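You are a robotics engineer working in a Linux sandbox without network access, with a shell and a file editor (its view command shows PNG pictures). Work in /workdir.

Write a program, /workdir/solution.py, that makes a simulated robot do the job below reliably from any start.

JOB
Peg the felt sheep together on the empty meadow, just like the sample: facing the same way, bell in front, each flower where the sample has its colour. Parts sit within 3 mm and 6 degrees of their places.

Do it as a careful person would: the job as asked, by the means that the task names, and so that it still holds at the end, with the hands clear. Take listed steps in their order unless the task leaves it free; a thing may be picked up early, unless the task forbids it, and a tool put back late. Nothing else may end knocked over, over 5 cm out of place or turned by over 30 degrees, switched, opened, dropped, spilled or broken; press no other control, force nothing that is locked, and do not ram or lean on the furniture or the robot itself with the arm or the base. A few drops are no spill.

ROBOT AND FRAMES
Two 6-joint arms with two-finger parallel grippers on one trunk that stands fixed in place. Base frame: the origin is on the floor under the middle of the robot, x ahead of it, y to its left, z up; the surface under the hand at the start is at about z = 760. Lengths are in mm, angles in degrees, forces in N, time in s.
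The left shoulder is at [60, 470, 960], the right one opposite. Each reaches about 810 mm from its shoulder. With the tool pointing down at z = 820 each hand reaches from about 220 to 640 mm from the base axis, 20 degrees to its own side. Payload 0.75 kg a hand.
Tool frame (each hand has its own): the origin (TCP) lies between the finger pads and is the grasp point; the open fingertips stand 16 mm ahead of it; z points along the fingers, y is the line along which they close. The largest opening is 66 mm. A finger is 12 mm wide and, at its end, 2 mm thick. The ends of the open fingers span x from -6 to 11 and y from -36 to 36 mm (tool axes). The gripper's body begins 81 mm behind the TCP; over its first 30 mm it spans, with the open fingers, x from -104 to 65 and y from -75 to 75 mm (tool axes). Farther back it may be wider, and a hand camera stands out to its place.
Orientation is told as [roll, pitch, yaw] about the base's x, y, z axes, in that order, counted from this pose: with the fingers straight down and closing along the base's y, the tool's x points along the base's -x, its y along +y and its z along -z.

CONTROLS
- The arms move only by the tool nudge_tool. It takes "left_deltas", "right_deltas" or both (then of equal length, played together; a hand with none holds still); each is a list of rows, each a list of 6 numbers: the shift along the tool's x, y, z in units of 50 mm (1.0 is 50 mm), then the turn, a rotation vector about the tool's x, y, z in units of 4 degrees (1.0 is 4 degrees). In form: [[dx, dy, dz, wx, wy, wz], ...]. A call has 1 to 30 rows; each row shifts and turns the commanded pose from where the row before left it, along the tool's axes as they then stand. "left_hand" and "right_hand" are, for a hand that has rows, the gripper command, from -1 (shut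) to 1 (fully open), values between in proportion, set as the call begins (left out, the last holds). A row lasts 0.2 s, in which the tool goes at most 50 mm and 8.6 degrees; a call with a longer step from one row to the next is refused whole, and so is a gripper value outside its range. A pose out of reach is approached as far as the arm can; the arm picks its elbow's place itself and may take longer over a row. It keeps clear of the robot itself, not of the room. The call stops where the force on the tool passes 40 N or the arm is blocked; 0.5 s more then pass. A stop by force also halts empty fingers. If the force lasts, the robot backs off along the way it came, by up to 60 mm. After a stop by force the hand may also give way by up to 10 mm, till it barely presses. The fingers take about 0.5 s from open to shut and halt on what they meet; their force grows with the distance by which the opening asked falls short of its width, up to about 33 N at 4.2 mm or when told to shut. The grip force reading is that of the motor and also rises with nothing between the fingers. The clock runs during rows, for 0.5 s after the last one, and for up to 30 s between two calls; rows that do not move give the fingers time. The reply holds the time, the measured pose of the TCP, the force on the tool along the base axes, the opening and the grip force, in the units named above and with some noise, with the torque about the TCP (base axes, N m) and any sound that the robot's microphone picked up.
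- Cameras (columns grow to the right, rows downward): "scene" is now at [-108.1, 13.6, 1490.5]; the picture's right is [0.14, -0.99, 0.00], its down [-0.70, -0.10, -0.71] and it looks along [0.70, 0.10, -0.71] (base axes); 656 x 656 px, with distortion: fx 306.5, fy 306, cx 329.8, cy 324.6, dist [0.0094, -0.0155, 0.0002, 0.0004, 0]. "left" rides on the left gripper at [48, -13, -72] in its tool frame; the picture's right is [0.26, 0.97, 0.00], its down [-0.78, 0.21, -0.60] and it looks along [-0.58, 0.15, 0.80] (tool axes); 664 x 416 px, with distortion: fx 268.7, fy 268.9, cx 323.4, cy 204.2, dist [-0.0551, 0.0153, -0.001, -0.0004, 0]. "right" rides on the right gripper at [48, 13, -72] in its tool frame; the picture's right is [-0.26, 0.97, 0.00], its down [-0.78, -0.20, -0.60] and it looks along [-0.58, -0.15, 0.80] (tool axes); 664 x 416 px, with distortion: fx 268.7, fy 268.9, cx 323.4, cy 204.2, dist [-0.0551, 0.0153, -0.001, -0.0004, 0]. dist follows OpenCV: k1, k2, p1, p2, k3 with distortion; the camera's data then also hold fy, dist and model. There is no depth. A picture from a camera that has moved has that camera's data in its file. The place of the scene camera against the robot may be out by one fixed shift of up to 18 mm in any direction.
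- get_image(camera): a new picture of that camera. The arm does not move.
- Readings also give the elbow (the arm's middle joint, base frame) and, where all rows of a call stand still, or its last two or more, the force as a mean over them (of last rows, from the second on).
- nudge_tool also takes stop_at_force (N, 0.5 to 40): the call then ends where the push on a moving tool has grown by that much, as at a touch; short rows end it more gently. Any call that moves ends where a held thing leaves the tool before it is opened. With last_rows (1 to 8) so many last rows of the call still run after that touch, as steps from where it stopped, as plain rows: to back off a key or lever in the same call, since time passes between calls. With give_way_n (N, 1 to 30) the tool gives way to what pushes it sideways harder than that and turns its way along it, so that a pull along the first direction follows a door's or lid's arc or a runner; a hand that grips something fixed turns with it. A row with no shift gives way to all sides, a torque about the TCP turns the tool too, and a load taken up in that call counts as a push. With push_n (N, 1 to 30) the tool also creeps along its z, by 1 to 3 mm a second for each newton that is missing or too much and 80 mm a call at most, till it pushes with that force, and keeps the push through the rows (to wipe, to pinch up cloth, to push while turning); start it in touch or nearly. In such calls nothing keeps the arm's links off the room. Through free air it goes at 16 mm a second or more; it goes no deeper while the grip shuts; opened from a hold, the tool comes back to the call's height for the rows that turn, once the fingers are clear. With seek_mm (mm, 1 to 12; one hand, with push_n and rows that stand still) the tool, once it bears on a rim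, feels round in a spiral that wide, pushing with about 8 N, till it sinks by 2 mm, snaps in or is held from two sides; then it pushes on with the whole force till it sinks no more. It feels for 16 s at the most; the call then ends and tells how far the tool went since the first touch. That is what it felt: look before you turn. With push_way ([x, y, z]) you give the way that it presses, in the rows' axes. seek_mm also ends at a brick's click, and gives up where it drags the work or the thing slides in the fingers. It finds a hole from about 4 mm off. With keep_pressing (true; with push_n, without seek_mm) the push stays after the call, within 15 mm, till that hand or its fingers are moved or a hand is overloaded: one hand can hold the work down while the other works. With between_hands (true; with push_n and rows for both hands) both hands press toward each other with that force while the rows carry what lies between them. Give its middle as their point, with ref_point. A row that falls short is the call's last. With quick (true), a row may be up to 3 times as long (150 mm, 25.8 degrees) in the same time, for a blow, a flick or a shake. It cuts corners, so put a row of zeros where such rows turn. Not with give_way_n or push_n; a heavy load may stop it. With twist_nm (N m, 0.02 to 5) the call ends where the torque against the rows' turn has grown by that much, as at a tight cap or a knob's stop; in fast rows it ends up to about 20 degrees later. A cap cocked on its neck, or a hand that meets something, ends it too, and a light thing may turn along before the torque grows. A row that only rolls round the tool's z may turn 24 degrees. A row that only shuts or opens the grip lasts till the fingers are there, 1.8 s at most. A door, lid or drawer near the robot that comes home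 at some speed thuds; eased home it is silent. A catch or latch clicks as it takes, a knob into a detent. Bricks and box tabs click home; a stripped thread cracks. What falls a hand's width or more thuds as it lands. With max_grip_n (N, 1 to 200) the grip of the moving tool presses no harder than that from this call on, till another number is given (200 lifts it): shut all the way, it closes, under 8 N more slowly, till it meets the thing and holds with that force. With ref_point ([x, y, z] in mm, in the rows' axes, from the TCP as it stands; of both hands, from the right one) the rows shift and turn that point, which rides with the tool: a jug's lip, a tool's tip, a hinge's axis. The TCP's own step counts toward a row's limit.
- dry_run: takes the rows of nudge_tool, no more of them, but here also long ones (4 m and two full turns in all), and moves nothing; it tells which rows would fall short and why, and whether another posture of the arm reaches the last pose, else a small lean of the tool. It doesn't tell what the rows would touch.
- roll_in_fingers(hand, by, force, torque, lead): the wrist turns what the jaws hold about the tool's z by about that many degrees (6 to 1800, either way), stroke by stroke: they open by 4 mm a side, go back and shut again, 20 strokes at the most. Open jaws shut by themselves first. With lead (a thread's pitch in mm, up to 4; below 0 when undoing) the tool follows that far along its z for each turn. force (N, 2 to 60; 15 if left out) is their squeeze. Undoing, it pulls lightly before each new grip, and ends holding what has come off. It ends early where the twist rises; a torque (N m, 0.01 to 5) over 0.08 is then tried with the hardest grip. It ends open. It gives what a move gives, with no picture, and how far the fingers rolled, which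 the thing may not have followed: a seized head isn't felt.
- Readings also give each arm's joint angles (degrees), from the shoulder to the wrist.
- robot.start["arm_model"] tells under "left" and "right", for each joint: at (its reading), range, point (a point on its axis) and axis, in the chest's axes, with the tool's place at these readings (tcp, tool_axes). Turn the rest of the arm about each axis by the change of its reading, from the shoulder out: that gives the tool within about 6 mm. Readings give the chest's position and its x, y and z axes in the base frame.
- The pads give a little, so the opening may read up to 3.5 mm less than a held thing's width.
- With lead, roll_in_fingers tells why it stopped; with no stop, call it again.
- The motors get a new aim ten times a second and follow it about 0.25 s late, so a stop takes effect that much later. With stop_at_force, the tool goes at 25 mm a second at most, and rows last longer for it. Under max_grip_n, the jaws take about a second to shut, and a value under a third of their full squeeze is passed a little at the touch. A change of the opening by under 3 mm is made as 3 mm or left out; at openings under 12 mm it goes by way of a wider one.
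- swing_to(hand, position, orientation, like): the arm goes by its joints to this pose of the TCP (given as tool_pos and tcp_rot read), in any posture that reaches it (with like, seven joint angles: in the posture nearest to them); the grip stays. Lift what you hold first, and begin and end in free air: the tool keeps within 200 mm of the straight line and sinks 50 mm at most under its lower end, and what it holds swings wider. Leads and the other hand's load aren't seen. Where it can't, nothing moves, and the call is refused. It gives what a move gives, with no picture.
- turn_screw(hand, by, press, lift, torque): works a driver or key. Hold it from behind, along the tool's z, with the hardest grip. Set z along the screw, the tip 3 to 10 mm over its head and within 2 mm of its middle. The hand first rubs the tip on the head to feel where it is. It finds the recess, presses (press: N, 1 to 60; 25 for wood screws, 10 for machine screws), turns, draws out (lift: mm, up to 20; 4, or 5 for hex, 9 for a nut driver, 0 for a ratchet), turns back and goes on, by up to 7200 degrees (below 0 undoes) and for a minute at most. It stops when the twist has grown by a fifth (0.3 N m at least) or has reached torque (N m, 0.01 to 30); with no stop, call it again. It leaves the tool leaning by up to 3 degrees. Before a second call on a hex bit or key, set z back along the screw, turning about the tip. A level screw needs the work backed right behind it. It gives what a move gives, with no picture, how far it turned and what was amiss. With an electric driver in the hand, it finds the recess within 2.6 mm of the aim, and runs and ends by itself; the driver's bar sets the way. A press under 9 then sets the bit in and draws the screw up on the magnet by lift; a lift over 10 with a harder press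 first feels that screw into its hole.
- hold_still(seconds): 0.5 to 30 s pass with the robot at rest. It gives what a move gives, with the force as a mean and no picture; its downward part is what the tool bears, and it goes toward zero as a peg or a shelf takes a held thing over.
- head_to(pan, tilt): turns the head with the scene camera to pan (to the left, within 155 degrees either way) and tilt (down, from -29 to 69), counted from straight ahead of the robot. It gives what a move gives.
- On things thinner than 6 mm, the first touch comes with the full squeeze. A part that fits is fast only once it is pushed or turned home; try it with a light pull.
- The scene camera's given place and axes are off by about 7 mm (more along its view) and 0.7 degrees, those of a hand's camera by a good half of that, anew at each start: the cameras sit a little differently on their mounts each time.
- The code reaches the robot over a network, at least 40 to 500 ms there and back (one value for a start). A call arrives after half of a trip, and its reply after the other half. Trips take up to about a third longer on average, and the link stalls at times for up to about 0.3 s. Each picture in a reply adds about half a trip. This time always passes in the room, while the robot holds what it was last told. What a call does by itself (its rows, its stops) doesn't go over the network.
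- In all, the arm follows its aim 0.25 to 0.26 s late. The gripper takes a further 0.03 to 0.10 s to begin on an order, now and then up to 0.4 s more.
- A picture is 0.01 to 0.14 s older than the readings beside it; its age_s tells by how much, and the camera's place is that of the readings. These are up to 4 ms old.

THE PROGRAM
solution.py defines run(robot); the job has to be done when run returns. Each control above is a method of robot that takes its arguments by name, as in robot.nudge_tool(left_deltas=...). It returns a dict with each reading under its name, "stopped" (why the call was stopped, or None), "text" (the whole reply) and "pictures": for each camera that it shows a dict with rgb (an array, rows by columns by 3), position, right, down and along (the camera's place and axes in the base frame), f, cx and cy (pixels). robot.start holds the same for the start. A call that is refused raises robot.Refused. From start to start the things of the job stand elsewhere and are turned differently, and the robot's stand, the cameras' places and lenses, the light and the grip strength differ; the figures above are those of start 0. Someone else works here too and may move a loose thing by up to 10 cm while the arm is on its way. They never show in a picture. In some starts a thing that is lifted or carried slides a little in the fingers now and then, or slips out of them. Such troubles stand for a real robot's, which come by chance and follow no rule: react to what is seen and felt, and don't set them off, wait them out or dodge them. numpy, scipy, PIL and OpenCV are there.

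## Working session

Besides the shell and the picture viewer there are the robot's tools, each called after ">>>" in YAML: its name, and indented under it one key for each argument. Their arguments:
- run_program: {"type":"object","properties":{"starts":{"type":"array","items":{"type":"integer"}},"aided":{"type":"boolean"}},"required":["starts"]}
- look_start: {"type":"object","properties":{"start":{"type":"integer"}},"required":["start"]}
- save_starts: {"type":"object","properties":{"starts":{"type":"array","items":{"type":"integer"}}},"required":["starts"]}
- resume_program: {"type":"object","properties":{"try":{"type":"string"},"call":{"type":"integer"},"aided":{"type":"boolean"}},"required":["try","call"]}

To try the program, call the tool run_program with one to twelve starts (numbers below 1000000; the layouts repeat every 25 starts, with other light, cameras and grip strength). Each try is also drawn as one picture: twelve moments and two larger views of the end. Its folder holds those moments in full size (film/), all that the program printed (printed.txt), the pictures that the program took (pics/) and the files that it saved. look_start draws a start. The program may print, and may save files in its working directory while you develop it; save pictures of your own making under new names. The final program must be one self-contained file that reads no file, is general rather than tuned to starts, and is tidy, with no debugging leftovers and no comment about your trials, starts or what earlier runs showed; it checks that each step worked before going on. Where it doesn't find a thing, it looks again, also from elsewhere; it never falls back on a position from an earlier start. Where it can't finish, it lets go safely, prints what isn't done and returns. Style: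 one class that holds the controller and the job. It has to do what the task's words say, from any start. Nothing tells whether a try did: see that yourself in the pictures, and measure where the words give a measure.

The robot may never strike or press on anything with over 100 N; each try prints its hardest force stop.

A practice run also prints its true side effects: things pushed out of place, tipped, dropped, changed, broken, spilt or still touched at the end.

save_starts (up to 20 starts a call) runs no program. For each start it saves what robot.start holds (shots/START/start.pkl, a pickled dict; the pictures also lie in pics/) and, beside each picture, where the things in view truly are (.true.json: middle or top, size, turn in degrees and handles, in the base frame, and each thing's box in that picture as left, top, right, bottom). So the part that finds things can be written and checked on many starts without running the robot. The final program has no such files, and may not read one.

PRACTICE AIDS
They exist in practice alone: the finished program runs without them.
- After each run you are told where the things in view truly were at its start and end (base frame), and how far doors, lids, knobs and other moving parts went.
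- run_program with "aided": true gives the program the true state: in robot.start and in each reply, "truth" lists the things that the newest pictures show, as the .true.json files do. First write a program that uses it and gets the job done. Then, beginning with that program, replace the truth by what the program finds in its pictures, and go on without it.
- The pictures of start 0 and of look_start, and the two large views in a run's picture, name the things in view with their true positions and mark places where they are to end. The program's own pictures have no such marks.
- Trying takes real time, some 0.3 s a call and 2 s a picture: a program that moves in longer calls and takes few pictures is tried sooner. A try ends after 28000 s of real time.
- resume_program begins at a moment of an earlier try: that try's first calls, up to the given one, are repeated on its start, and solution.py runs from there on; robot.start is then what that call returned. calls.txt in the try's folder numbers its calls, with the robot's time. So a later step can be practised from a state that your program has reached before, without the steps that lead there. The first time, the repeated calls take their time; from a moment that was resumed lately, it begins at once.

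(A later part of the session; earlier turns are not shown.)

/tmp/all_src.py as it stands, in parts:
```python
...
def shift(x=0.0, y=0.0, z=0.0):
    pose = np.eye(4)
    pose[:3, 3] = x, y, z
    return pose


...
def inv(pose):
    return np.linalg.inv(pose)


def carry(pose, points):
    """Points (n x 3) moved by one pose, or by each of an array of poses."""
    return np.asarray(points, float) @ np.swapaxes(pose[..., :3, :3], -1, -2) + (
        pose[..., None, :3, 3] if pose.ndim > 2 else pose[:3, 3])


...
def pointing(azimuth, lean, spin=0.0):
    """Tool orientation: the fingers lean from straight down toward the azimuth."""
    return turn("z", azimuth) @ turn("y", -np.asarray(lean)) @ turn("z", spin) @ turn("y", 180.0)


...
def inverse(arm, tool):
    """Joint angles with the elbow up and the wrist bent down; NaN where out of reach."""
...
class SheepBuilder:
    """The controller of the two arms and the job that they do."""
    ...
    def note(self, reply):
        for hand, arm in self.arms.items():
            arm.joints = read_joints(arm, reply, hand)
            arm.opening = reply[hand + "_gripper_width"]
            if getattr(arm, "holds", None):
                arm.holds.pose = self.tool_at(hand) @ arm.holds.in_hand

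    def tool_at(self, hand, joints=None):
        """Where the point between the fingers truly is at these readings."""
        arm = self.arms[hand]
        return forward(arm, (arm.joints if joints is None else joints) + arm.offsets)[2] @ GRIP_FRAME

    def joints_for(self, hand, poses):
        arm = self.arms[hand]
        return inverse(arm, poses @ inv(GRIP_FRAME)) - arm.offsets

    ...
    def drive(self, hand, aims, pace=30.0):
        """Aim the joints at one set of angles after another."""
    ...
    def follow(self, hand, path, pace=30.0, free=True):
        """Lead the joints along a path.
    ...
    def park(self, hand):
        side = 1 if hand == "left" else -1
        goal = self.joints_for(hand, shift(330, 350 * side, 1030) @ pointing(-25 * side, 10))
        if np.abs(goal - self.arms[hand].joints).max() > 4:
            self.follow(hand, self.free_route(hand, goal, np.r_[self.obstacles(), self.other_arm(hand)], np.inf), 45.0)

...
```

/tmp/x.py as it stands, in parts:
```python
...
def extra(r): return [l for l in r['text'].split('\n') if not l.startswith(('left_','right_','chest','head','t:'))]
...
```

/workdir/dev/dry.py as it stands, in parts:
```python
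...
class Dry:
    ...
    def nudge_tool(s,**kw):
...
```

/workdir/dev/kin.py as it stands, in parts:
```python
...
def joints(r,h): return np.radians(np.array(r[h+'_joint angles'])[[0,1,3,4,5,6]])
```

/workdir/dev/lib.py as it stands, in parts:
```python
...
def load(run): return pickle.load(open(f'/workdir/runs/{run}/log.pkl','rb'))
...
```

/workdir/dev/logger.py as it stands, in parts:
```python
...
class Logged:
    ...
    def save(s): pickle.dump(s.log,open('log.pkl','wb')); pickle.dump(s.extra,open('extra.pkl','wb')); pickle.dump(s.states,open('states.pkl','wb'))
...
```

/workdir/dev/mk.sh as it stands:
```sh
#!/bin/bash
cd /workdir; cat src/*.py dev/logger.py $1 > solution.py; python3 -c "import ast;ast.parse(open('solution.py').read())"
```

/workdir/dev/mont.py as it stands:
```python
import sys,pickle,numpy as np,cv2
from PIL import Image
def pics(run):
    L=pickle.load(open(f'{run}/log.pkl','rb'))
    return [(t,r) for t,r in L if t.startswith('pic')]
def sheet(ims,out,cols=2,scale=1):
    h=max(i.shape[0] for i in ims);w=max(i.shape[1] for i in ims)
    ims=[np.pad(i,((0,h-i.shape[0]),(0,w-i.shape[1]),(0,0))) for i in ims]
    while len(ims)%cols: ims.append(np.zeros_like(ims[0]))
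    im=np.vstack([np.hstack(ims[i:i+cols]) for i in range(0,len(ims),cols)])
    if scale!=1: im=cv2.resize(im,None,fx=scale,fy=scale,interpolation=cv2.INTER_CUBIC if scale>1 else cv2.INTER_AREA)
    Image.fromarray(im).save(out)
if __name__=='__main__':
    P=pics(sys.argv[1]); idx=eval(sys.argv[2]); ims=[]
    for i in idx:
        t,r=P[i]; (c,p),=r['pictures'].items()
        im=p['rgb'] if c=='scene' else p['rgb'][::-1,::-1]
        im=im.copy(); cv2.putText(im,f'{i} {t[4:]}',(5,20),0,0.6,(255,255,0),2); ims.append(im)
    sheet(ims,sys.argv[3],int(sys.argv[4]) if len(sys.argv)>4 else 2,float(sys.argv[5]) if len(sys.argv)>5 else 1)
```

```bash
cd /workdir; cat > dev/fr5.py <<'EOF'
exec(open('dev/lib.py').read())
L=load('023_start4')
for k,(t,r) in enumerate(L):
    if 44<k+1<72 and 'left_tool_pos' in r: print(k+1,t,[a for a in r.get('args',{})],r['t'],r['left_tool_pos'],r['left_tcp_rot'],r['left_joint angles'],r['left_gripper_width'])
print(L[53][1]['text']);print(np.array(L[53][1]['args']['left_deltas'])*[50,50,50,4,4,4])
EOF
python3 dev/fr5.py
```

```text
45 nudge_tool ['left_deltas'] 140.5 [577.2, 22.3, 842.7] [-4.8, -38.4, -7.3] [46.3, 56.9, 0.0, 47.6, -27.5, 44.6, 51.7] 16.2
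46 nudge_tool ['left_deltas'] 142.2 [574.4, 19.1, 832.9] [-5.0, -39.3, -8.0] [46.7, 57.1, 0.0, 49.6, -29.2, 41.9, 53.4] 16.2
47 nudge_tool ['right_deltas'] 147.4 [574.3, 19.2, 832.8] [-5.0, -39.3, -8.0] [46.7, 57.1, 0.0, 49.6, -29.2, 41.8, 53.4] 16.2
50 nudge_tool ['left_deltas'] 150.4 [572.7, 20.8, 823.4] [-3.4, -42.7, -8.7] [47.6, 56.8, 0.0, 53.6, -37.6, 38.5, 61.0] 16.2
51 nudge_tool ['left_deltas'] 152.2 [573.6, 22.2, 827.2] [-3.5, -42.8, -8.2] [47.5, 56.4, 0.0, 53.7, -37.7, 38.6, 61.3] 15.2
54 nudge_tool ['left_deltas'] 154.0 [573.0, 24.1, 825.6] [-2.5, -42.6, -8.9] [47.5, 56.4, 0.0, 53.9, -37.9, 39.0, 61.0] 15.2
55 nudge_tool ['left_deltas'] 156.4 [575.0, 21.6, 823.3] [-2.3, -43.4, -9.9] [47.6, 56.9, 0.0, 53.6, -38.9, 38.1, 61.2] 15.2
56 nudge_tool ['left_deltas'] 158.4 [572.6, 21.1, 821.8] [-2.9, -42.8, -9.1] [47.6, 57.0, 0.0, 53.6, -38.0, 38.3, 61.1] 15.2
57 nudge_tool ['left_deltas'] 159.1 [572.3, 22.2, 821.8] [-2.5, -42.5, -9.3] [47.6, 56.9, 0.0, 53.5, -37.7, 38.9, 60.7] 15.2
60 nudge_tool ['left_deltas'] 161.8 [573.3, 21.4, 813.7] [-1.5, -42.8, -10.9] [47.6, 58.0, 0.0, 53.2, -38.6, 38.1, 60.4] 15.2
61 nudge_tool ['left_deltas', 'left_hand'] 163.2 [573.3, 21.4, 813.8] [-1.5, -42.7, -10.9] [47.6, 57.9, 0.0, 53.2, -38.5, 38.1, 60.4] 28.2
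62 nudge_tool ['left_deltas'] 165.4 [573.8, 20.6, 828.7] [-1.4, -43.0, -11.0] [47.7, 56.7, 0.0, 52.8, -37.6, 39.4, 59.0] 28.2
63 nudge_tool ['left_deltas'] 167.9 [563.9, 19.9, 858.0] [-2.1, -43.3, -10.6] [48.4, 52.2, 0.0, 55.9, -37.0, 40.4, 58.9] 28.2
64 nudge_tool ['left_deltas', 'left_hand'] 169.2 [563.8, 21.2, 857.7] [-1.7, -43.0, -10.6] [48.4, 52.2, 0.0, 55.9, -37.1, 40.8, 58.9] 66.0
67 nudge_tool ['left_deltas'] 179.8 [441.3, 9.4, 858.6] [34.4, 8.1, -118.1] [57.7, 39.5, 0.0, 76.5, -35.1, 41.6, -40.8] 66.0
68 nudge_tool ['left_deltas'] 185.2 [359.6, 28.1, 848.9] [1.6, 29.7, 167.1] [63.7, 31.8, 0.0, 90.6, -33.5, 41.5, -107.3] 66.0
70 nudge_tool ['left_deltas', 'left_hand'] 188.7 [360.0, 28.2, 849.4] [1.6, 29.7, 167.2] [63.7, 31.8, 0.0, 90.6, -33.5, 41.7, -107.3] 33.0
71 nudge_tool ['left_deltas'] 191.1 [371.5, 21.6, 818.6] [2.4, 30.1, 166.7] [62.6, 36.4, 0.0, 89.2, -35.7, 37.3, -105.8] 33.0
t: 154.0
left_tool_pos: [573.0, 24.1, 825.6]
left_tcp_rot: [-2.5, -42.6, -8.9]
left_force: [-1.2, 2.6, -0.2]
left_torque: [-0.02, 0.0, -0.08]
left_gripper_width: 15.2
left_grip_force: 4.8
left_joint angles: [47.5, 56.4, 0.0, 53.9, -37.9, 39.0, 61.0]
left_elbow: [251.1, 261.0, 1076.0]
right_tool_pos: [586.7, -58.7, 839.8]
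right_tcp_rot: [-5.4, -48.5, 96.5]
right_force: [1.9, 0.0, -0.9]
right_torque: [0.02, 0.0, 0.02]
right_gripper_width: 66.0
right_grip_force: 0.1
right_joint angles: [26.5, 63.3, 0.0, 40.3, 49.9, 60.8, -87.1]
right_elbow: [324.0, -338.8, 1042.1]
left joints allow a turn about the tool's z of: [230.0, -110.0]
chest position: [-0.0, -0.1, 960.0]
chest axes: [[1.0, 0.0, 0.0], [0.0, 1.0, 0.0], [0.0, 0.0, 1.0]]
head pan, tilt: [0.0, 44.9]
[[ 8.34  3.21  6.5  -0.8   0.71  0.5 ]
 [-0.    0.   -0.   -0.   -0.    0.  ]
 [ 0.   -0.    0.    0.    0.   -0.  ]
 [-0.    0.   -0.   -0.   -0.    0.  ]
 [-7.46 -1.9  -5.89  0.51 -0.63 -0.4 ]]
```

```bash
cd /workdir; cat > dev/fr6.py <<'EOF'
import numpy as np,pickle,sys
np.set_printoptions(precision=2,suppress=True,linewidth=200)
D=pickle.load(open('/tmp/fr.pkl','rb'))
X=[];Y=[];Z=[]
for key,C in D.items():
    for p,d in zip(C,C[1:]):
        if d['grip'] and d['z']>830 and (d['w']>60 or p['w']>60) and len(p['c'])>5:
            X.append(d['q1']-d['q0']);Y.append(p['c'][-1]-p['c'][-2]);Z.append(d['c'][-1]-d['q0'])
X,Y,Z=map(np.array,(X,Y,Z));print(len(X));print(np.percentile(np.abs(X),[25,50,75,90,97],axis=0))
for j in range(6): print(j,'corr with last step of the previous call',np.corrcoef(X[:,j],Y[:,j])[0,1].round(2),'with own offset',np.corrcoef(X[:,j],Z[:,j])[0,1].round(2),'with shoulder step',np.corrcoef(X[:,j],Y[:,1])[0,1].round(2),'offset sd',Z[:,j].std().round(2))
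EOF
python3 dev/fr6.py; ls runs/0{04,05,06,07,08}*; head -50 dev/e3.py | cut -c1-200
```

```text
230
[[0.01 0.01 0.02 0.02 0.06 0.01]
 [0.01 0.02 0.04 0.1  0.15 0.01]
 [0.02 0.03 0.11 0.2  0.28 0.11]
 [0.03 0.05 0.25 0.31 0.42 0.22]
 [0.11 0.06 0.43 0.53 0.62 0.4 ]]
0 corr with last step of the previous call 0.42 with own offset 0.49 with shoulder step 0.26 offset sd 0.18
1 corr with last step of the previous call 0.06 with own offset 0.1 with shoulder step 0.06 offset sd 0.39
2 corr with last step of the previous call 0.14 with own offset 0.07 with shoulder step -0.01 offset sd 0.58
3 corr with last step of the previous call 0.02 with own offset 0.15 with shoulder step 0.09 offset sd 0.3
4 corr with last step of the previous call -0.1 with own offset 0.33 with shoulder step 0.18 offset sd 0.41
5 corr with last step of the previous call 0.08 with own offset 0.21 with shoulder step -0.05 offset sd 0.38
runs/004_start5:
calls.txt
film
film.png
log.pkl
pics
printed.txt
solution.py

runs/005_start4:
calls.txt
film
film.png
log.pkl
pics
printed.txt
solution.py

runs/005_start5:
calls.txt
film
film.png
log.pkl
pics
printed.txt
solution.py

runs/006_start5:
calls.txt
film
film.png
log.pkl
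pics
printed.txt
solution.py

runs/007_start5:
calls.txt
extra.pkl
film
film.png
log.pkl
pics
printed.txt
solution.py

runs/008_start5:
calls.txt
extra.pkl
film
film.png
log.pkl
pics
printed.txt
solution.py
def tool(az,lean,spin=0):
    E=lambda a,d:Rot.from_euler(a,d,degrees=True).as_matrix()
    return E('z',az)@E('y',-lean)@E('z',spin)@R0
def run(robot):
    b=B(robot); st=robot.start
    K={h:Kin(st['arm_model'][h],np.array(st['chest position'])) for h in('left','right')}
    try:
        b.move('right',[330,-330,1050],rpy([0,0,0]))
        b.move('left',[420,300,860],rpy([0,0,0]))
        for g in(1,0.3,-0.3,-1):
            b.move('left',[420,300,860],rpy([0,0,0]),grip=g); b.rec('hold',robot.hold_still(seconds=0.6)); b.pic('left',f'g{g}')
        # press on table
        b.move('left',[400,300,800],rpy([0,0,0]))
        for z in(780,775,770,765,760,750,740,730,720,730,750,770,790):
            r=b.move('left',[400,300,z],rpy([0,0,0])); r['qcmd']=K['left'].ik(*b.cmd['left'],joints(r,'left'))
            print(z,r['left_tool_pos'],r['left_tcp_rot'],r['left_force'],r['left_torque'],np.degrees(r['qcmd']-joints(r,'left')).round(2))
        b.move('left',[330,330,1000],rpy([0,0,0]),grip=1)
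        b.move('right',[400,-42,900],tool(90,10))
        for g in(1,0.3,-0.3,-1):
            b.move('right',[400,-42,900],tool(90,10),grip=g); b.rec('hold',robot.hold_still(seconds=0.6)); b.pic('right',f'g{g}')
        b.move('right',[380,-90,960],tool(90,0),grip=0)
        b.move('left',[380,90,990],tool(-90,50))
        for yaw in(90,45,0,-45,-90):
            b.move('right',[380,-90,960],tool(yaw,0)); b.pic('left',f'y{yaw}')
        b.move('right',[380,-90,960],tool(0,0))
        b.pic('scene')
    finally:
        b.save()
```

```bash
cd /workdir; cat > dev/x1.py <<'EOF'
def run(robot):
    R=Logged(robot);b=SheepBuilder(R);h='left';arm=b.arms[h]
    try:
        b.park('right')
        b.follow(h,np.linspace(arm.joints,b.joints_for(h,shift(520,60,1000)@pointing(-35,35)),12),45)
        q0=arm.joints.copy();p0=b.tool_at(h)[:3,3]
        def show(tag,r):
            b.note(r);print(tag,r['t'],(arm.joints-q0).round(2),(b.tool_at(h)[:3,3]-p0).round(1))
        for i in range(8): show('z1',R.nudge_tool(left_deltas=[[0.]*6]))
        for i in range(6): show('z6',R.nudge_tool(left_deltas=[[0.]*6]*6))
        for i in range(4): show('hold',R.hold_still(seconds=1))
        for i in range(4): show('other',R.nudge_tool(right_deltas=[[0.]*6]*3))
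        for i in range(6): show('saf',R.nudge_tool(left_deltas=[[0.]*6]*2,stop_at_force=20))
        for i in range(4): show('quick',R.nudge_tool(left_deltas=[[0.]*6]*2,quick=True))
        for i in range(8): show('tiny',R.nudge_tool(left_deltas=[[0,0,(-1)**i*0.002,0,0,0]]))
        for i in range(6): show('grip',R.nudge_tool(left_deltas=[[0.]*6]*3,left_hand=(-1)**(i+1)*0.5))
        for i in range(8): show('big',R.nudge_tool(left_deltas=[[0.1,0,0,0,0,0],[0]*6,[-0.1,0,0,0,0,0],[0]*6]))
    finally: R.save()
EOF
bash dev/mk.sh dev/x1.py
```

```text
(no output)
```

>>> run_program:
  starts: [4]
  aided: true

```text
start 4: the program ran to its end; ended at 72 s after 56 calls; force stops 0; side effects: none; picture: runs/024_start4/film.png
truly, at the start (base frame, mm): green meadow base middle [553.0, -30.0, 770.0], turned -131.0 degrees; black sheep leg middle [460.0, 104.0, 792.0], turned -135.0 degrees; black sheep leg middle [489.0, 76.0, 792.0], turned -135.0 degrees; black sheep leg middle [433.0, 77.0, 792.0], turned -135.0 degrees; black sheep leg middle [462.0, 49.0, 792.0], turned -135.0 degrees; yellow felt flower middle [347.0, -9.0, 785.0], turned -135.0 degrees; pink felt flower middle [377.0, 21.0, 785.0], turned -135.0 degrees; blue felt flower middle [375.0, -37.0, 785.0], turned -135.0 degrees; orange felt flower middle [405.0, -8.0, 785.0], turned -135.0 degrees; woolly sheep body middle [516.0, -191.0, 796.0], turned -137.0 degrees; red bell collar middle [444.0, -137.0, 764.0], turned 119.0 degrees; black sheep head middle [355.0, -109.0, 777.0], turned -159.0 degrees; black sheep ear middle [519.0, 190.0, 764.0], turned -86.0 degrees; black sheep ear middle [601.0, 86.0, 764.0], turned 17.0 degrees; cream wool tuft middle [530.0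, 82.0, 774.0], turned -80.0 degrees; cream wool tuft middle [593.0, 178.0, 774.0], turned 88.0 degrees
truly, at the end (base frame, mm): green meadow base middle [553.0, -30.0, 770.0], turned -131.0 degrees; black sheep leg middle [460.0, 104.0, 792.0], turned -135.0 degrees; black sheep leg middle [489.0, 76.0, 792.0], turned -135.0 degrees; black sheep leg middle [433.0, 77.0, 792.0], turned -135.0 degrees; black sheep leg middle [462.0, 49.0, 792.0], turned -135.0 degrees; yellow felt flower middle [347.0, -9.0, 785.0], turned -135.0 degrees; pink felt flower middle [377.0, 21.0, 785.0], turned -135.0 degrees; blue felt flower middle [375.0, -37.0, 785.0], turned -135.0 degrees; orange felt flower middle [405.0, -8.0, 785.0], turned -135.0 degrees; woolly sheep body middle [516.0, -191.0, 796.0], turned -137.0 degrees; red bell collar middle [444.0, -137.0, 764.0], turned 119.0 degrees; black sheep head middle [355.0, -109.0, 777.0], turned -159.0 degrees; black sheep ear middle [519.0, 190.0, 764.0], turned -86.0 degrees; black sheep ear middle [601.0, 86.0, 764.0], turned 17.0 degrees; cream wool tuft middle [530.0, 82.0, 774.0], turned -80.0 degrees; cream wool tuft middle [593.0, 178.0, 774.0], turned 88.0 degrees
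 0.02  0.09 -0.1 ] [-1.  -1.2  1.3]
hold 30.4 [ 0.15 -0.08 -0.11  0.02  0.1  -0.09] [-1.1 -1.3  1.4]
hold 32.0 [ 0.17 -0.08 -0.11  0.    0.08 -0.09] [-1.1 -1.4  1.5]
other 33.1 [ 0.17 -0.09 -0.12  0.    0.08 -0.09] [-1.1 -1.4  1.6]
other 34.3 [ 0.18 -0.09 -0.12  0.    0.08 -0.09] [-1.2 -1.5  1.6]
other 35.5 [ 0.18 -0.13 -0.11  0.    0.11 -0.09] [-1.3 -1.4  2. ]
other 36.6 [ 0.18 -0.11 -0.16  0.01  0.14 -0.09] [-1.3 -1.5  2. ]
saf 37.6 [ 0.19 -0.11 -0.15  0.01  0.15 -0.09] [-1.4 -1.5  2. ]
saf 38.6 [ 0.19 -0.12 -0.15  0.01  0.15 -0.1 ] [-1.4 -1.5  2.1]
saf 39.5 [ 0.2  -0.11 -0.16  0.01  0.14 -0.1 ] [-1.4 -1.6  2.1]
saf 40.5 [ 0.2  -0.12 -0.16  0.01  0.14 -0.1 ] [-1.4 -1.6  2.2]
saf 41.5 [ 0.2  -0.12 -0.16  0.01  0.14 -0.1 ] [-1.4 -1.6  2.2]
saf 42.4 [ 0.2  -0.13 -0.15  0.01  0.15 -0.1 ] [-1.5 -1.6  2.2]
quick 43.4 [ 0.21 -0.12 -0.16  0.01  0.14 -0.1 ] [-1.5 -1.7  2.2]
quick 44.4 [ 0.21 -0.11 -0.2   0.01  0.2  -0.1 ] [-1.5 -1.7  2.3]
quick 45.3 [ 0.21 -0.11 -0.2   0.01  0.2  -0.1 ] [-1.5 -1.7  2.3]
quick 46.3 [ 0.22 -0.11 -0.21  0.01  0.19 -0.1 ] [-1.5 -1.8  2.3]
tiny 47.1 [ 0.22 -0.11 -0.2   0.01  0.2  -0.1 ] [-1.6 -1.8  2.3]
tiny 47.8 [ 0.22 -0.12 -0.21  0.01  0.2  -0.1 ] [-1.6 -1.8  2.4]
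tiny 48.6 [ 0.22 -0.12 -0.21  0.01  0.2  -0.1 ] [-1.6 -1.8  2.4]
tiny 49.4 [ 0.22 -0.12 -0.21  0.01  0.2  -0.1 ] [-1.6 -1.8  2.4]
tiny 50.1 [ 0.22 -0.12 -0.21  0.01  0.2  -0.1 ] [-1.6 -1.8  2.4]
tiny 50.9 [ 0.23 -0.11 -0.21  0.01  0.2  -0.1 ] [-1.6 -1.9  2.4]
tiny 51.6 [ 0.23 -0.12 -0.19  0.01  0.21 -0.1 ] [-1.7 -1.8  2.3]
tiny 52.4 [ 0.23 -0.12 -0.19  0.01  0.21 -0.1 ] [-1.7 -1.8  2.3]
grip 54.0 [ 0.23 -0.15  0.24 -0.08 -0.24 -0.1 ] [-1.7 -1.6  0.4]
grip 55.3 [ 0.26 -0.16  0.25  0.13  0.05 -0.08] [-2.8 -1.6 -0.2]
grip 56.7 [ 0.26 -0.16  0.24  0.12  0.05 -0.1 ] [-2.8 -1.6 -0.1]
grip 58.0 [ 0.26 -0.17  0.2   0.12  0.13 -0.1 ] [-2.9 -1.5  0.1]
grip 59.4 [ 0.26 -0.18  0.2   0.11  0.13 -0.1 ] [-2.9 -1.5  0.2]
grip 60.8 [ 0.26 -0.2   0.18  0.03  0.12 -0.09] [-2.7 -1.4  0.6]
big 62.1 [ 0.29 -0.23  0.54 -0.09  0.04  0.01] [-3.4 -0.7 -1.4]
big 63.5 [ 0.27 -0.23  0.55 -0.01 -0.04  0.  ] [-3.3 -0.9 -1.4]
big 64.9 [ 0.27 -0.22  0.89 -0.01 -0.2  -0.01] [-3.8 -0.5 -3.6]
big 66.2 [ 0.29 -0.22  0.43  0.01  0.04  0.  ] [-3.3 -1.2 -0.8]
big 67.6 [ 0.28 -0.28  1.12 -0.   -0.25  0.01] [-4.4 -0.1 -4.5]
big 68.9 [ 0.26 -0.25  0.93  0.   -0.26  0.  ] [-3.7 -0.4 -3.4]
big 70.3 [ 0.26 -0.26  0.88  0.   -0.1   0.  ] [-3.9 -0.2 -3.2]
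big 71.7 [ 0.27 -0.26  0.71  0.   -0.1   0.  ] [-3.6 -0.7 -2.1]
```

```bash
cd /workdir; cat runs/024_start4/printed.txt | head -30
```

```text
z1 9.8 [ 0.01 -0.02  0.01  0.    0.01  0.  ] [-0.1 -0.   0.1]
z1 10.6 [ 0.02 -0.02  0.01  0.    0.01 -0.01] [-0.2 -0.1  0.1]
z1 11.4 [ 0.02 -0.02  0.01  0.    0.01 -0.01] [-0.2 -0.1  0.2]
z1 12.1 [ 0.03 -0.03  0.01  0.    0.01 -0.01] [-0.3 -0.2  0.2]
z1 12.9 [ 0.04 -0.02 -0.02  0.    0.08 -0.01] [-0.4 -0.2  0.2]
z1 13.7 [ 0.05 -0.02 -0.03  0.01  0.07 -0.01] [-0.4 -0.3  0.3]
z1 14.4 [ 0.05 -0.03 -0.02  0.01  0.08 -0.01] [-0.5 -0.3  0.3]
z1 15.2 [ 0.06 -0.03 -0.03 -0.01  0.09 -0.01] [-0.5 -0.3  0.4]
z6 17.0 [ 0.09 -0.04 -0.02 -0.    0.1  -0.  ] [-0.8 -0.5  0.4]
z6 18.7 [ 0.1  -0.05 -0.02 -0.    0.1  -0.  ] [-0.9 -0.6  0.5]
z6 20.5 [ 0.11 -0.06 -0.02  0.    0.1   0.  ] [-1.  -0.7  0.6]
z6 22.2 [ 0.13 -0.08 -0.02  0.    0.11 -0.01] [-1.1 -0.8  0.8]
z6 24.0 [ 0.14 -0.06 -0.06  0.01  0.11 -0.01] [-1.1 -1.   0.9]
z6 25.8 [ 0.13 -0.06 -0.09  0.02  0.1  -0.1 ] [-1.  -1.1  1.1]
hold 27.3 [ 0.13 -0.07 -0.09  0.02  0.1  -0.1 ] [-1.  -1.1  1.2]
hold 28.9 [ 0.14 -0.07 -0.1   0.02  0.09 -0.1 ] [-1.  -1.2  1.3]
hold 30.4 [ 0.15 -0.08 -0.11  0.02  0.1  -0.09] [-1.1 -1.3  1.4]
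hold 32.0 [ 0.17 -0.08 -0.11  0.    0.08 -0.09] [-1.1 -1.4  1.5]
other 33.1 [ 0.17 -0.09 -0.12  0.    0.08 -0.09] [-1.1 -1.4  1.6]
other 34.3 [ 0.18 -0.09 -0.12  0.    0.08 -0.09] [-1.2 -1.5  1.6]
other 35.5 [ 0.18 -0.13 -0.11  0.    0.11 -0.09] [-1.3 -1.4  2. ]
other 36.6 [ 0.18 -0.11 -0.16  0.01  0.14 -0.09] [-1.3 -1.5  2. ]
saf 37.6 [ 0.19 -0.11 -0.15  0.01  0.15 -0.09] [-1.4 -1.5  2. ]
saf 38.6 [ 0.19 -0.12 -0.15  0.01  0.15 -0.1 ] [-1.4 -1.5  2.1]
saf 39.5 [ 0.2  -0.11 -0.16  0.01  0.14 -0.1 ] [-1.4 -1.6  2.1]
saf 40.5 [ 0.2  -0.12 -0.16  0.01  0.14 -0.1 ] [-1.4 -1.6  2.2]
saf 41.5 [ 0.2  -0.12 -0.16  0.01  0.14 -0.1 ] [-1.4 -1.6  2.2]
saf 42.4 [ 0.2  -0.13 -0.15  0.01  0.15 -0.1 ] [-1.5 -1.6  2.2]
quick 43.4 [ 0.21 -0.12 -0.16  0.01  0.14 -0.1 ] [-1.5 -1.7  2.2]
quick 44.4 [ 0.21 -0.11 -0.2   0.01  0.2  -0.1 ] [-1.5 -1.7  2.3]
```

```bash
cd /workdir; cat > dev/x2.py <<'EOF'
def run(robot):
    R=Logged(robot);b=SheepBuilder(R);h='left';arm=b.arms[h]
    try:
        b.park('right')
        b.follow(h,np.linspace(arm.joints,b.joints_for(h,shift(520,60,1000)@pointing(-15,35)),12),45)
        q0=arm.joints.copy();c=inverse(arm,arm.aim);c0=c.copy();print(q0.round(1),(c-q0).round(2))
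        def go(d,n):
            nonlocal c
            b.drive(h,c+np.outer(np.arange(1,n+1)/n,d));c=c+d
        for j,step,n,count in ((4,.1,1,8),(3,.1,1,8),(4,.4,4,3),(4,.4,1,3),(1,.25,2,8),(1,1.0,8,2),(1,1.0,1,2)):
            for way in (1,-1,-1,1):
                out=[];oth=[]
                for i in range(count):
                    q=arm.joints.copy();go(np.eye(6)[j]*step*way,n);out.append((c-c0-arm.joints+q0)[j]);oth.append(np.delete(arm.joints-q,j))
                print(j,step,n,way,np.round(out,2),'others',np.abs(oth).max(0).round(2))
    finally: R.save()
EOF
bash dev/mk.sh dev/x2.py
```

```text
(no output)
```

>>> run_program:
  starts: [4,5]
  aided: true

```text
start 4: the program ran to its end; ended at 138 s after 138 calls; force stops 0; side effects: none; picture: runs/025_start4/film.png
truly, at the start (base frame, mm): green meadow base middle [553.0, -30.0, 770.0], turned -131.0 degrees; black sheep leg middle [460.0, 104.0, 792.0], turned -135.0 degrees; black sheep leg middle [489.0, 76.0, 792.0], turned -135.0 degrees; black sheep leg middle [433.0, 77.0, 792.0], turned -135.0 degrees; black sheep leg middle [462.0, 49.0, 792.0], turned -135.0 degrees; yellow felt flower middle [347.0, -9.0, 785.0], turned -135.0 degrees; pink felt flower middle [377.0, 21.0, 785.0], turned -135.0 degrees; blue felt flower middle [375.0, -37.0, 785.0], turned -135.0 degrees; orange felt flower middle [405.0, -8.0, 785.0], turned -135.0 degrees; woolly sheep body middle [516.0, -191.0, 796.0], turned -137.0 degrees; red bell collar middle [444.0, -137.0, 764.0], turned 119.0 degrees; black sheep head middle [355.0, -109.0, 777.0], turned -159.0 degrees; black sheep ear middle [519.0, 190.0, 764.0], turned -86.0 degrees; black sheep ear middle [601.0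, 86.0, 764.0], turned 17.0 degrees; cream wool tuft middle [530.0, 82.0, 774.0], turned -80.0 degrees; cream wool tuft middle [593.0, 178.0, 774.0], turned 88.0 degrees
truly, at the end (base frame, mm): green meadow base middle [553.0, -30.0, 770.0], turned -131.0 degrees; black sheep leg middle [460.0, 104.0, 792.0], turned -135.0 degrees; black sheep leg middle [489.0, 76.0, 792.0], turned -135.0 degrees; black sheep leg middle [433.0, 77.0, 792.0], turned -135.0 degrees; black sheep leg middle [462.0, 49.0, 792.0], turned -135.0 degrees; yellow felt flower middle [347.0, -9.0, 785.0], turned -135.0 degrees; pink felt flower middle [377.0, 21.0, 785.0], turned -135.0 degrees; blue felt flower middle [375.0, -37.0, 785.0], turned -135.0 degrees; orange felt flower middle [405.0, -8.0, 785.0], turned -135.0 degrees; woolly sheep body middle [516.0, -191.0, 796.0], turned -137.0 degrees; red bell collar middle [444.0, -137.0, 764.0], turned 119.0 degrees; black sheep head middle [355.0, -109.0, 777.0], turned -159.0 degrees; black sheep ear middle [519.0, 190.0, 764.0], turned -86.0 degrees; black sheep ear middle [601.0, 86.0, 764.0], turned 17.0 degrees; cream wool tuft middle [530.0, 82.0, 774.0], turned -80.0 degrees; cream wool tuft middle [593.0, 178.0, 774.0], turned 88.0 degrees
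[ 47.2  35.3  56.6 -20.6  59.9  38.2] [ 0.02 -1.66  0.11 -0.23 -0.46  0.08]
4 0.1 1 1 [0.11 0.23 0.46 0.55 0.85 0.88 0.97 0.06] others [0.02 0.04 0.3  0.18 0.11]
4 0.1 1 -1 [ 0.3   0.2   0.13  0.02 -0.08  0.7   0.41  0.29] others [0.01 0.03 0.13 0.21 0.09]
4 0.1 1 -1 [-0.01 -0.22 -0.05  0.1   0.31  0.32  0.11  0.01] others [0.02 0.04 0.38 0.51 0.22]
4 0.1 1 1 [0.13 0.19 0.42 0.51 0.65 0.88 0.65 0.17] others [0.03 0.03 0.08 0.37 0.01]
3 0.1 1 1 [0.01 0.11 0.2  0.31 0.41 0.5  0.1  0.19] others [0.02 0.02 0.04 0.13 0.1 ]
3 0.1 1 -1 [ 0.09 -0.01 -0.1  -0.2  -0.3  -0.39 -0.21 -0.2 ] others [0.01 0.02 0.09 0.5  0.01]
3 0.1 1 -1 [-0.29 -0.4  -0.49 -0.48 -0.09 -0.19 -0.01 -0.1 ] others [0.02 0.04 0.1  0.41 0.11]
3 0.1 1 1 [0.01 0.12 0.22 0.01 0.1  0.2  0.32 0.41] others [0.01 0.03 0.08 0.7  0.29]
4 0.4 4 1 [0.49 0.69 0.51] others [0.02 0.04 0.31 0.3  0.02]
4 0.4 4 -1 [-0.13  0.15  0.28] others [0.03 0.02 0.16 0.53 0.19]
4 0.4 4 -1 [ 0.41 -0.11  0.06] others [0.02 0.02 0.16 0.39 0.2 ]
4 0.4 4 1 [0.71 0.26 0.37] others [0.02 0.05 0.33 0.1  0.11]
4 0.4 1 1 [0.81 0.89 1.08] others [0.02 0.01 0.03 0.09 0.08]
4 0.4 1 -1 [0.57 0.17 0.75] others [0.01 0.03 0.12 0.08 0.  ]
4 0.4 1 -1 [0.17 0.67 0.  ] others [0.01 0.03 0.03 0.09 0.09]
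4 0.4 1 1 [0.69 0.65 0.6 ] others [0.01 0.06 0.12 0.02 0.1 ]
1 0.25 2 1 [0.7  0.94 1.18 0.81 1.02 1.24 1.43 0.88] others [0.03 0.67 0.21 0.63 0.09]
1 0.25 2 -1 [ 0.61  0.39  0.09 -0.12 -0.34 -0.35 -0.54 -0.77] others [0.03 0.66 0.11 0.64 0.08]
1 0.25 2 -1 [-0.7  -0.83 -0.91 -0.92 -0.9  -0.82 -0.84 -0.75] others [0.04 0.1  0.29 0.58 0.12]
1 0.25 2 1 [-0.49 -0.22  0.06  0.3   0.55  0.8   1.03  1.26] others [0.01 0.22 0.28 0.49 0.1 ]
1 1.0 8 1 [1.14 1.33] others [0.02 0.07 0.19 0.37 0.01]
1 1.0 8 -1 [ 0.2  -0.73] others [0.01 0.39 0.11 0.29 0.4 ]
1 1.0 8 -1 [-0.43 -1.03] others [0.01 0.34 0.31 0.86 0.1 ]
1 1.0 8 1 [0.09 1.09] others [0.02 0.28 0.3  0.72 0.09]
1 1.0 1 1 [1.19 1.04] others [0.03 0.02 0.19 0.09 0.  ]
1 1.0 1 -1 [ 0.04 -0.84] others [0.01 0.2  0.09 0.31 0.01]
1 1.0 1 -1 [-0.48 -0.46] others [0.02 0.01 0.19 0.32 0.01]
1 1.0 1 1 [0.57 0.86] others [0.02 0.07 0.11 0.54 0.18]

start 5: the program ran to its end; ended at 137 s after 138 calls; force stops 0; side effects: none; picture: runs/025_start5/film.png
truly, at the start (base frame, mm): green meadow base middle [412.0, -42.0, 770.0], turned -92.0 degrees; black sheep leg middle [267.0, 3.0, 792.0], turned -92.0 degrees; black sheep leg middle [307.0, 2.0, 792.0], turned -92.0 degrees; black sheep leg middle [266.0, -35.0, 792.0], turned -92.0 degrees; black sheep leg middle [305.0, -36.0, 792.0], turned -92.0 degrees; yellow felt flower middle [262.0, -157.0, 785.0], turned -92.0 degrees; pink felt flower middle [263.0, -115.0, 785.0], turned -92.0 degrees; blue felt flower middle [302.0, -158.0, 785.0], turned -92.0 degrees; orange felt flower middle [303.0, -116.0, 785.0], turned -92.0 degrees; woolly sheep body middle [494.0, -195.0, 796.0], turned -86.0 degrees; red bell collar middle [387.0, -197.0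, 764.0], turned 32.0 degrees; black sheep head middle [284.0, -226.0, 777.0], turned 142.0 degrees; black sheep ear middle [444.0, 101.0, 764.0], turned -64.0 degrees; black sheep ear middle [322.0, 159.0, 764.0], turned 24.0 degrees; cream wool tuft middle [410.0, 144.0, 774.0], turned 94.0 degrees; cream wool tuft middle [287.0, 89.0, 774.0], turned -75.0 degrees
truly, at the end (base frame, mm): green meadow base middle [412.0, -42.0, 770.0], turned -92.0 degrees; black sheep leg middle [267.0, 3.0, 792.0], turned -92.0 degrees; black sheep leg middle [307.0, 2.0, 792.0], turned -92.0 degrees; black sheep leg middle [266.0, -35.0, 792.0], turned -92.0 degrees; black sheep leg middle [305.0, -36.0, 792.0], turned -92.0 degrees; yellow felt flower middle [262.0, -157.0, 785.0], turned -92.0 degrees; pink felt flower middle [263.0, -115.0, 785.0], turned -92.0 degrees; blue felt flower middle [302.0, -158.0, 785.0], turned -92.0 degrees; orange felt flower middle [303.0, -116.0, 785.0], turned -92.0 degrees; woolly sheep body middle [494.0, -195.0, 796.0], turned -86.0 degrees; red bell collar middle [387.0, -197.0, 764.0], turned 32.0 degrees; black sheep head middle [284.0, -226.0, 777.0], turned 142.0 degrees; black sheep ear middle [444.0, 101.0, 764.0], turned -64.0 degrees; black sheep ear middle [322.0, 159.0, 764.0], turned 24.0 degrees; cream wool tuft middle [410.0, 144.0, 774.0], turned 94.0 degrees; cream wool tuft middle [287.0, 89.0, 774.0], turned -75.0 degrees
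[ 47.5  34.9  57.6 -20.6  59.2  38.2] [-0.22 -1.13 -0.95 -0.23  0.25  0.06]
4 0.1 1 1 [ 0.13  0.22  0.31  0.39  0.44  0.53 -0.11  0.01] others [0.07 0.03 0.05 0.42 0.4 ]
4 0.1 1 -1 [-0.09 -0.19 -0.3  -0.22 -0.06 -0.15 -0.25 -0.71] others [0.02 0.03 0.33 0.01 0.02]
4 0.1 1 -1 [-0.12 -0.26 -0.4  -0.51 -0.73 -0.09 -0.08 -0.17] others [0.01 0.03 0.12 0.1  0.1 ]
4 0.1 1 1 [-0.09  0.05  0.29  0.43 -0.7  -0.61 -0.5  -0.4 ] others [0.02 0.02 0.57 0.09 0.02]
3 0.1 1 1 [-0.1   0.1   0.2  -0.18 -0.16 -0.06  0.03  0.13] others [0.02 0.03 0.24 0.14 0.09]
3 0.1 1 -1 [ 0.03 -0.06 -0.19 -0.29 -0.39 -0.57  0.02 -0.17] others [0.02 0.02 0.06 0.1  0.08]
3 0.1 1 -1 [-0.27 -0.37 -0.47 -0.59  0.   -0.1  -0.2  -0.3 ] others [0.01 0.02 0.05 0.12 0.02]
3 0.1 1 1 [-0.2  -0.08  0.03  0.13  0.14  0.23 -0.26 -0.17] others [0.01 0.03 0.05 0.23 0.07]
4 0.4 4 1 [-0.39  0.32  0.14] others [0.01 0.05 0.47 0.3  0.08]
4 0.4 4 -1 [-0.26 -0.5  -0.71] others [0.04 0.03 0.29 0.4  0.02]
4 0.4 4 -1 [-0.32 -0.69 -0.42] others [0.04 0.03 0.26 0.18 0.03]
4 0.4 4 1 [-0.49 -0.28 -0.07] others [0.04 0.01 0.19 0.3  0.02]
4 0.4 1 1 [ 0.2   0.04 -0.29] others [0.03 0.05 0.03 0.2  0.1 ]
4 0.4 1 -1 [-0.76 -0.43 -0.31] others [0.03 0.02 0.11 0.09 0.  ]
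4 0.4 1 -1 [-0.98 -0.48 -1.1 ] others [0.01 0.02 0.25 0.02 0.  ]
4 0.4 1 1 [-0.35  0.12 -0.31] others [0.01 0.05 0.44 0.2  0.08]
1 0.25 2 1 [0.38 0.62 0.89 0.9  1.07 0.86 1.1  0.97] others [0.02 0.19 0.2  0.45 0.01]
1 0.25 2 -1 [ 0.72  0.48  0.2  -0.05 -0.27 -0.51 -0.74 -0.98] others [0.02 0.22 0.01 0.73 0.02]
1 0.25 2 -1 [-0.96 -1.   -1.11 -0.9  -1.09 -1.07 -1.07 -1.18] others [0.03 0.03 0.48 0.52 0.2 ]
1 0.25 2 1 [-0.92 -0.66 -0.39 -0.13  0.12  0.38  0.63  0.83] others [0.02 0.18 0.1  0.34 0.11]
1 1.0 8 1 [0.75 1.04] others [0.01 0.11 0.32 0.18 0.21]
1 1.0 8 -1 [ 0.02 -0.97] others [0.01 0.37 0.02 0.32 0.09]
1 1.0 8 -1 [-0.91 -1.12] others [0.01 0.04 0.   0.04 0.01]
1 1.0 8 1 [-0.09  0.67] others [0.01 0.23 0.11 0.11 0.01]
1 1.0 1 1 [0.74 0.84] others [0.03 0.02 0.11 0.1  0.  ]
1 1.0 1 -1 [-0.18 -0.68] others [0.01 0.07 0.31 0.37 0.01]
1 1.0 1 -1 [-1.16 -0.93] others [0.01 0.18 0.21 0.73 0.11]
1 1.0 1 1 [0.1  0.89] others [0.01 0.09 0.08 0.3  0.09]
```

```bash
cd /workdir; cat > dev/st3.py <<'EOF'
exec(open('dev/lib.py').read())
import re
for f in sorted(glob.glob(f'/workdir/runs/{sys.argv[1]}*/notes.txt')):
    run=f.split('/')[-2];L=open(f).read().split('\n')
    E=[e for e in pickle.load(open(f'/workdir/runs/{run}/extra.pkl','rb')) if e[0]=='hold ear'];k=0;kind=''
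    for i,l in enumerate(L):
        if ' pick ' in l: kind=l.split()[3];p=l
        if ' grip ' in l: g=l.split('grip')[1].split('F')[0];e=L[i-1].split('dz')[0].strip()
        if l.startswith('  hold') and kind=='ear':
            tag,vs,things,_,pt=E[k];k+=1;tool=vs[0]['fingers'][0]['pose'];ih=inv(tool)@things[0]['pose']
            nxt=next((x.strip()[:60] for x in L[i:] if 'TROUBLE' in x or 'DONE' in x or 'SEAT' in x),'')
            print(run[4:],' '.join(p.split()[4:9]),e,g,l[7:],'mid',carry(ih,[0,11.8,14.3]).round(1),'|',nxt)
EOF
python3 dev/st3.py 023
```

```text
start11 left lean 60/40 w 22.4 edge [0.3 0.2 0.3]  11.8 9.9  [ -2.5  -0.2  -0.4   0.  -32.8   0. ] 11.7 mid [-4.7 -0.7 12.5] | TROUBLE the ear part has nowhere to go
start11 left lean 60/40 w 22.4 edge [0.3 0.2 0.3]  11.8 9.9  [-0.6  0.  -0.   0.2 -2.3  1. ] 11.7 mid [-5.2 -0.7 12.2] | TROUBLE the ear part has nowhere to go
start12 right lean 20/20 w 16.5 edge [-0.6 -0.3  1.1]  14.2 6.0  [-0.6  0.1  0.1  3.1 -2.3  3.7] 14.2 mid [-3.2  0.3 13.1] | TROUBLE the ear part slipped out of the fingers
start12 left lean 70/43 w 15.6 edge [0.5 0.5 0. ]  10.3 7.6  [ 1.9 -0.2  2.8  2.  13.1 -2.4] 10.2 mid [ 2.4 -0.2 17.4] | TROUBLE the ear part has nowhere to go
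start12 left lean 70/43 w 15.6 edge [0.5 0.5 0. ]  10.3 7.6  [ 0.6  0.1  0.7 -0.2  5.2 -1.3] 10.2 mid [ 3.3 -0.1 18. ] | TROUBLE the ear part has nowhere to go
start14 left lean 30/12 w 15.6 edge [-0.3 -0.2 -0.5]  14.8 7.9  [-0.2 -0.5  0.3 -2.   1.8  0.2] 14.8 mid [-2.1 -0.4 13.5] | DONE ear [2.4 7.6] m 0.86
start14 right lean 45/17 w 16.5 edge [-0.7 -1.2 -0.4]  15.5 8.7  [ 1.   0.4  0.7 -1.7 -1.4  0.1] 15.5 mid [-1.6 -0.  11.8] | [t2606 c975] SEAT ear 13 try 2
start14 left lean 0/32 w 15.6 edge [ 0.3 -0.5 -0.5]  14.8 7.5  [-0.   0.1  1.2 -0.1 -1.8  0.1] 14.8 mid [ 2.6  0.  13.1] | DONE ear [2.  6.3] m 0.86
start18 left lean 40/14 w 15.6 edge [ 1.  -0.8  0.3]  15.2 7.0  [-1.  -0.1  0.6  0.  -1.  -0.1] 15.2 mid [-0.4 -0.2 12.4] | DONE ear [3.9 5.3] m 0.98
start20 right lean 19/50 w 19.7 edge [ 0.  -0.  -0.2]  12.5 7.8  [-0.2 -0.2 -0.2  0.8 15.8 -4.7] 12.5 mid [ 2.   0.2 11. ] | TROUBLE the ear part is not seen where it should be
start20 left lean 65/36 w 15.6 edge [ 1.  -0.1  0.2]  14.8 7.4  [-0.6 -0.2  0.1  2.5 -1.6  5.5] 14.8 mid [-0.4 -0.2 15. ] | [t1260 c566] SEAT ear 12 try 3
start22 right lean 50/21 w 16.5 edge [ 0.3 -0.1 -0.7]  15.4 7.8  [-0.3 -0.1  0.  -0.4 -0.6  0.4] 15.4 mid [-1.6  0.4 13.8] | DONE ear [2.2 5.2] m 0.86
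start22 left lean 39/50 w 18.7 edge [ 0.7 -0.1  0.4]  7.9 20.4  [ 0.4 -0.5  0.5 -1.7 11.1 -2.9] 7.9 mid [ 3.1 -1.  12.5] | TROUBLE the ear part is not seen where it should be
start22 right lean 50/25 w 29.0 edge [ 0.5  0.1 -0.7]  28.9 6.7  [-0.4  0.   0.4  2.2 -1.2 -0.9] 28.9 mid [-2.9  0.  12.6] | DONE ear [1.3 3.4] m 0.84
start22 left lean 20/17 w 16.5 edge [-0.4  0.1  0.7]  15.0 8.2  [ 1.9  0.2 -1.  -3.8  1.  -6.7] 15.0 mid [ 2.8 -0.1 13.5] | DONE ear [1.4 3.3] m 0.75
start22 right lean 40/41 w 15.6 edge [-0.1  0.4  0.6]  14.8 6.2  [-0.5  0.2  0.3 -0.5  0.1  0.3] 14.8 mid [ 4.7  0.1 11.9] | DONE ear [1.6 8.8] m 0.86
start4 left lean 45/23 w 15.6 edge [ 0.4 -1.1 -0.3]  14.9 6.4  [-0.1 -0.4  0.5 -6.7  0.1  1.3] 14.9 mid [-1.3 -0.2 14.1] | DONE ear [2.7 9.4] m 0.82
start4 left lean 0/30 w 15.6 edge [-0.4 -0.4 -0.5]  15.0 6.3  [-1.  -0.2  0.3 -2.3  0.4 -1.5] 15.0 mid [-3.5 -0.2 12.4] | DONE ear [0.9 2.2] m 0.77
start4 left lean 50/52 w 16.5 edge [ 0.3 -0.2 -0.4]  15.6 6.7  [-0.6  0.2  1.1  1.4  1.7 -1.2] 15.6 mid [-4.2 -0.3 12.5] | DONE ear [3.5 2.4] m 0.94
start6 left lean 55/30 w 15.6 edge [-0.  -0.2  0.5]  14.6 8.4  [ 0. -0.  0. -0.  0. -0.] 14.6 mid [ 1.4  0.  15.4] | TROUBLE the ear part is not seen where it should be
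start6 left lean 55/30 w 15.6 edge [-0.  -0.2  0.5]  14.6 8.4  [ 0.  0.  0.  0. -0. -0.] 12.7 mid [ 2.7 -0.5 16.6] | TROUBLE the ear part is not where it was put
start6 left lean 60/33 w 15.6 edge [ 0.4  0.2 -3.6]  14.6 7.1  [ 0. -0. -0. -0. -0. -0.] 14.6 mid [-0.   0.  11.9] | DONE ear [2.7 8.3] m 0.82
start6 left lean 50/22 w 29.0 edge [ 1.  -0.7  0.8]  27.6 7.7  [ -2.2  -0.1  -0.4  10.  -10.4 -11.8] 27.6 mid [-4.4 -0.1 13.2] | [t1605 c744] SEAT ear 13 try 2
start6 left lean 40/33 w 29.0 edge [ 0.7 -0.5  0.5]  28.5 5.0  [ 0.5 -0.2 -0.7  9.1  1.8  6.5] 28.5 mid [ 2.1 -0.2 12.3] | DONE ear [1.2 3.2] m 0.68
start6 left lean 0/3 w 15.6 edge [ 0.  -0.  -0.9]  14.9 8.1  [ 0. -0.  0.  0. -0.  0.] 14.9 mid [-4.8 -0.  12.2] | DONE ear [1.5 2.2] m 0.56
start6 left lean 0/1 w 15.6 edge [-0.2  1.1  0. ]  14.9 5.3  [-0. -0.  0.  0. -0.  0.] 14.9 mid [-3.6  0.  13.1] | DONE ear [1.2 3.2] m 0.59
start6 left lean 0/3 w 15.6 edge [-0.8  0.9 -0.1]  14.9 7.9  [ 0.  0. -0.  0.  0.  0.] 14.9 mid [ 1.3  0.  13. ] | DONE ear [1.5 0.7] m 0.68
```

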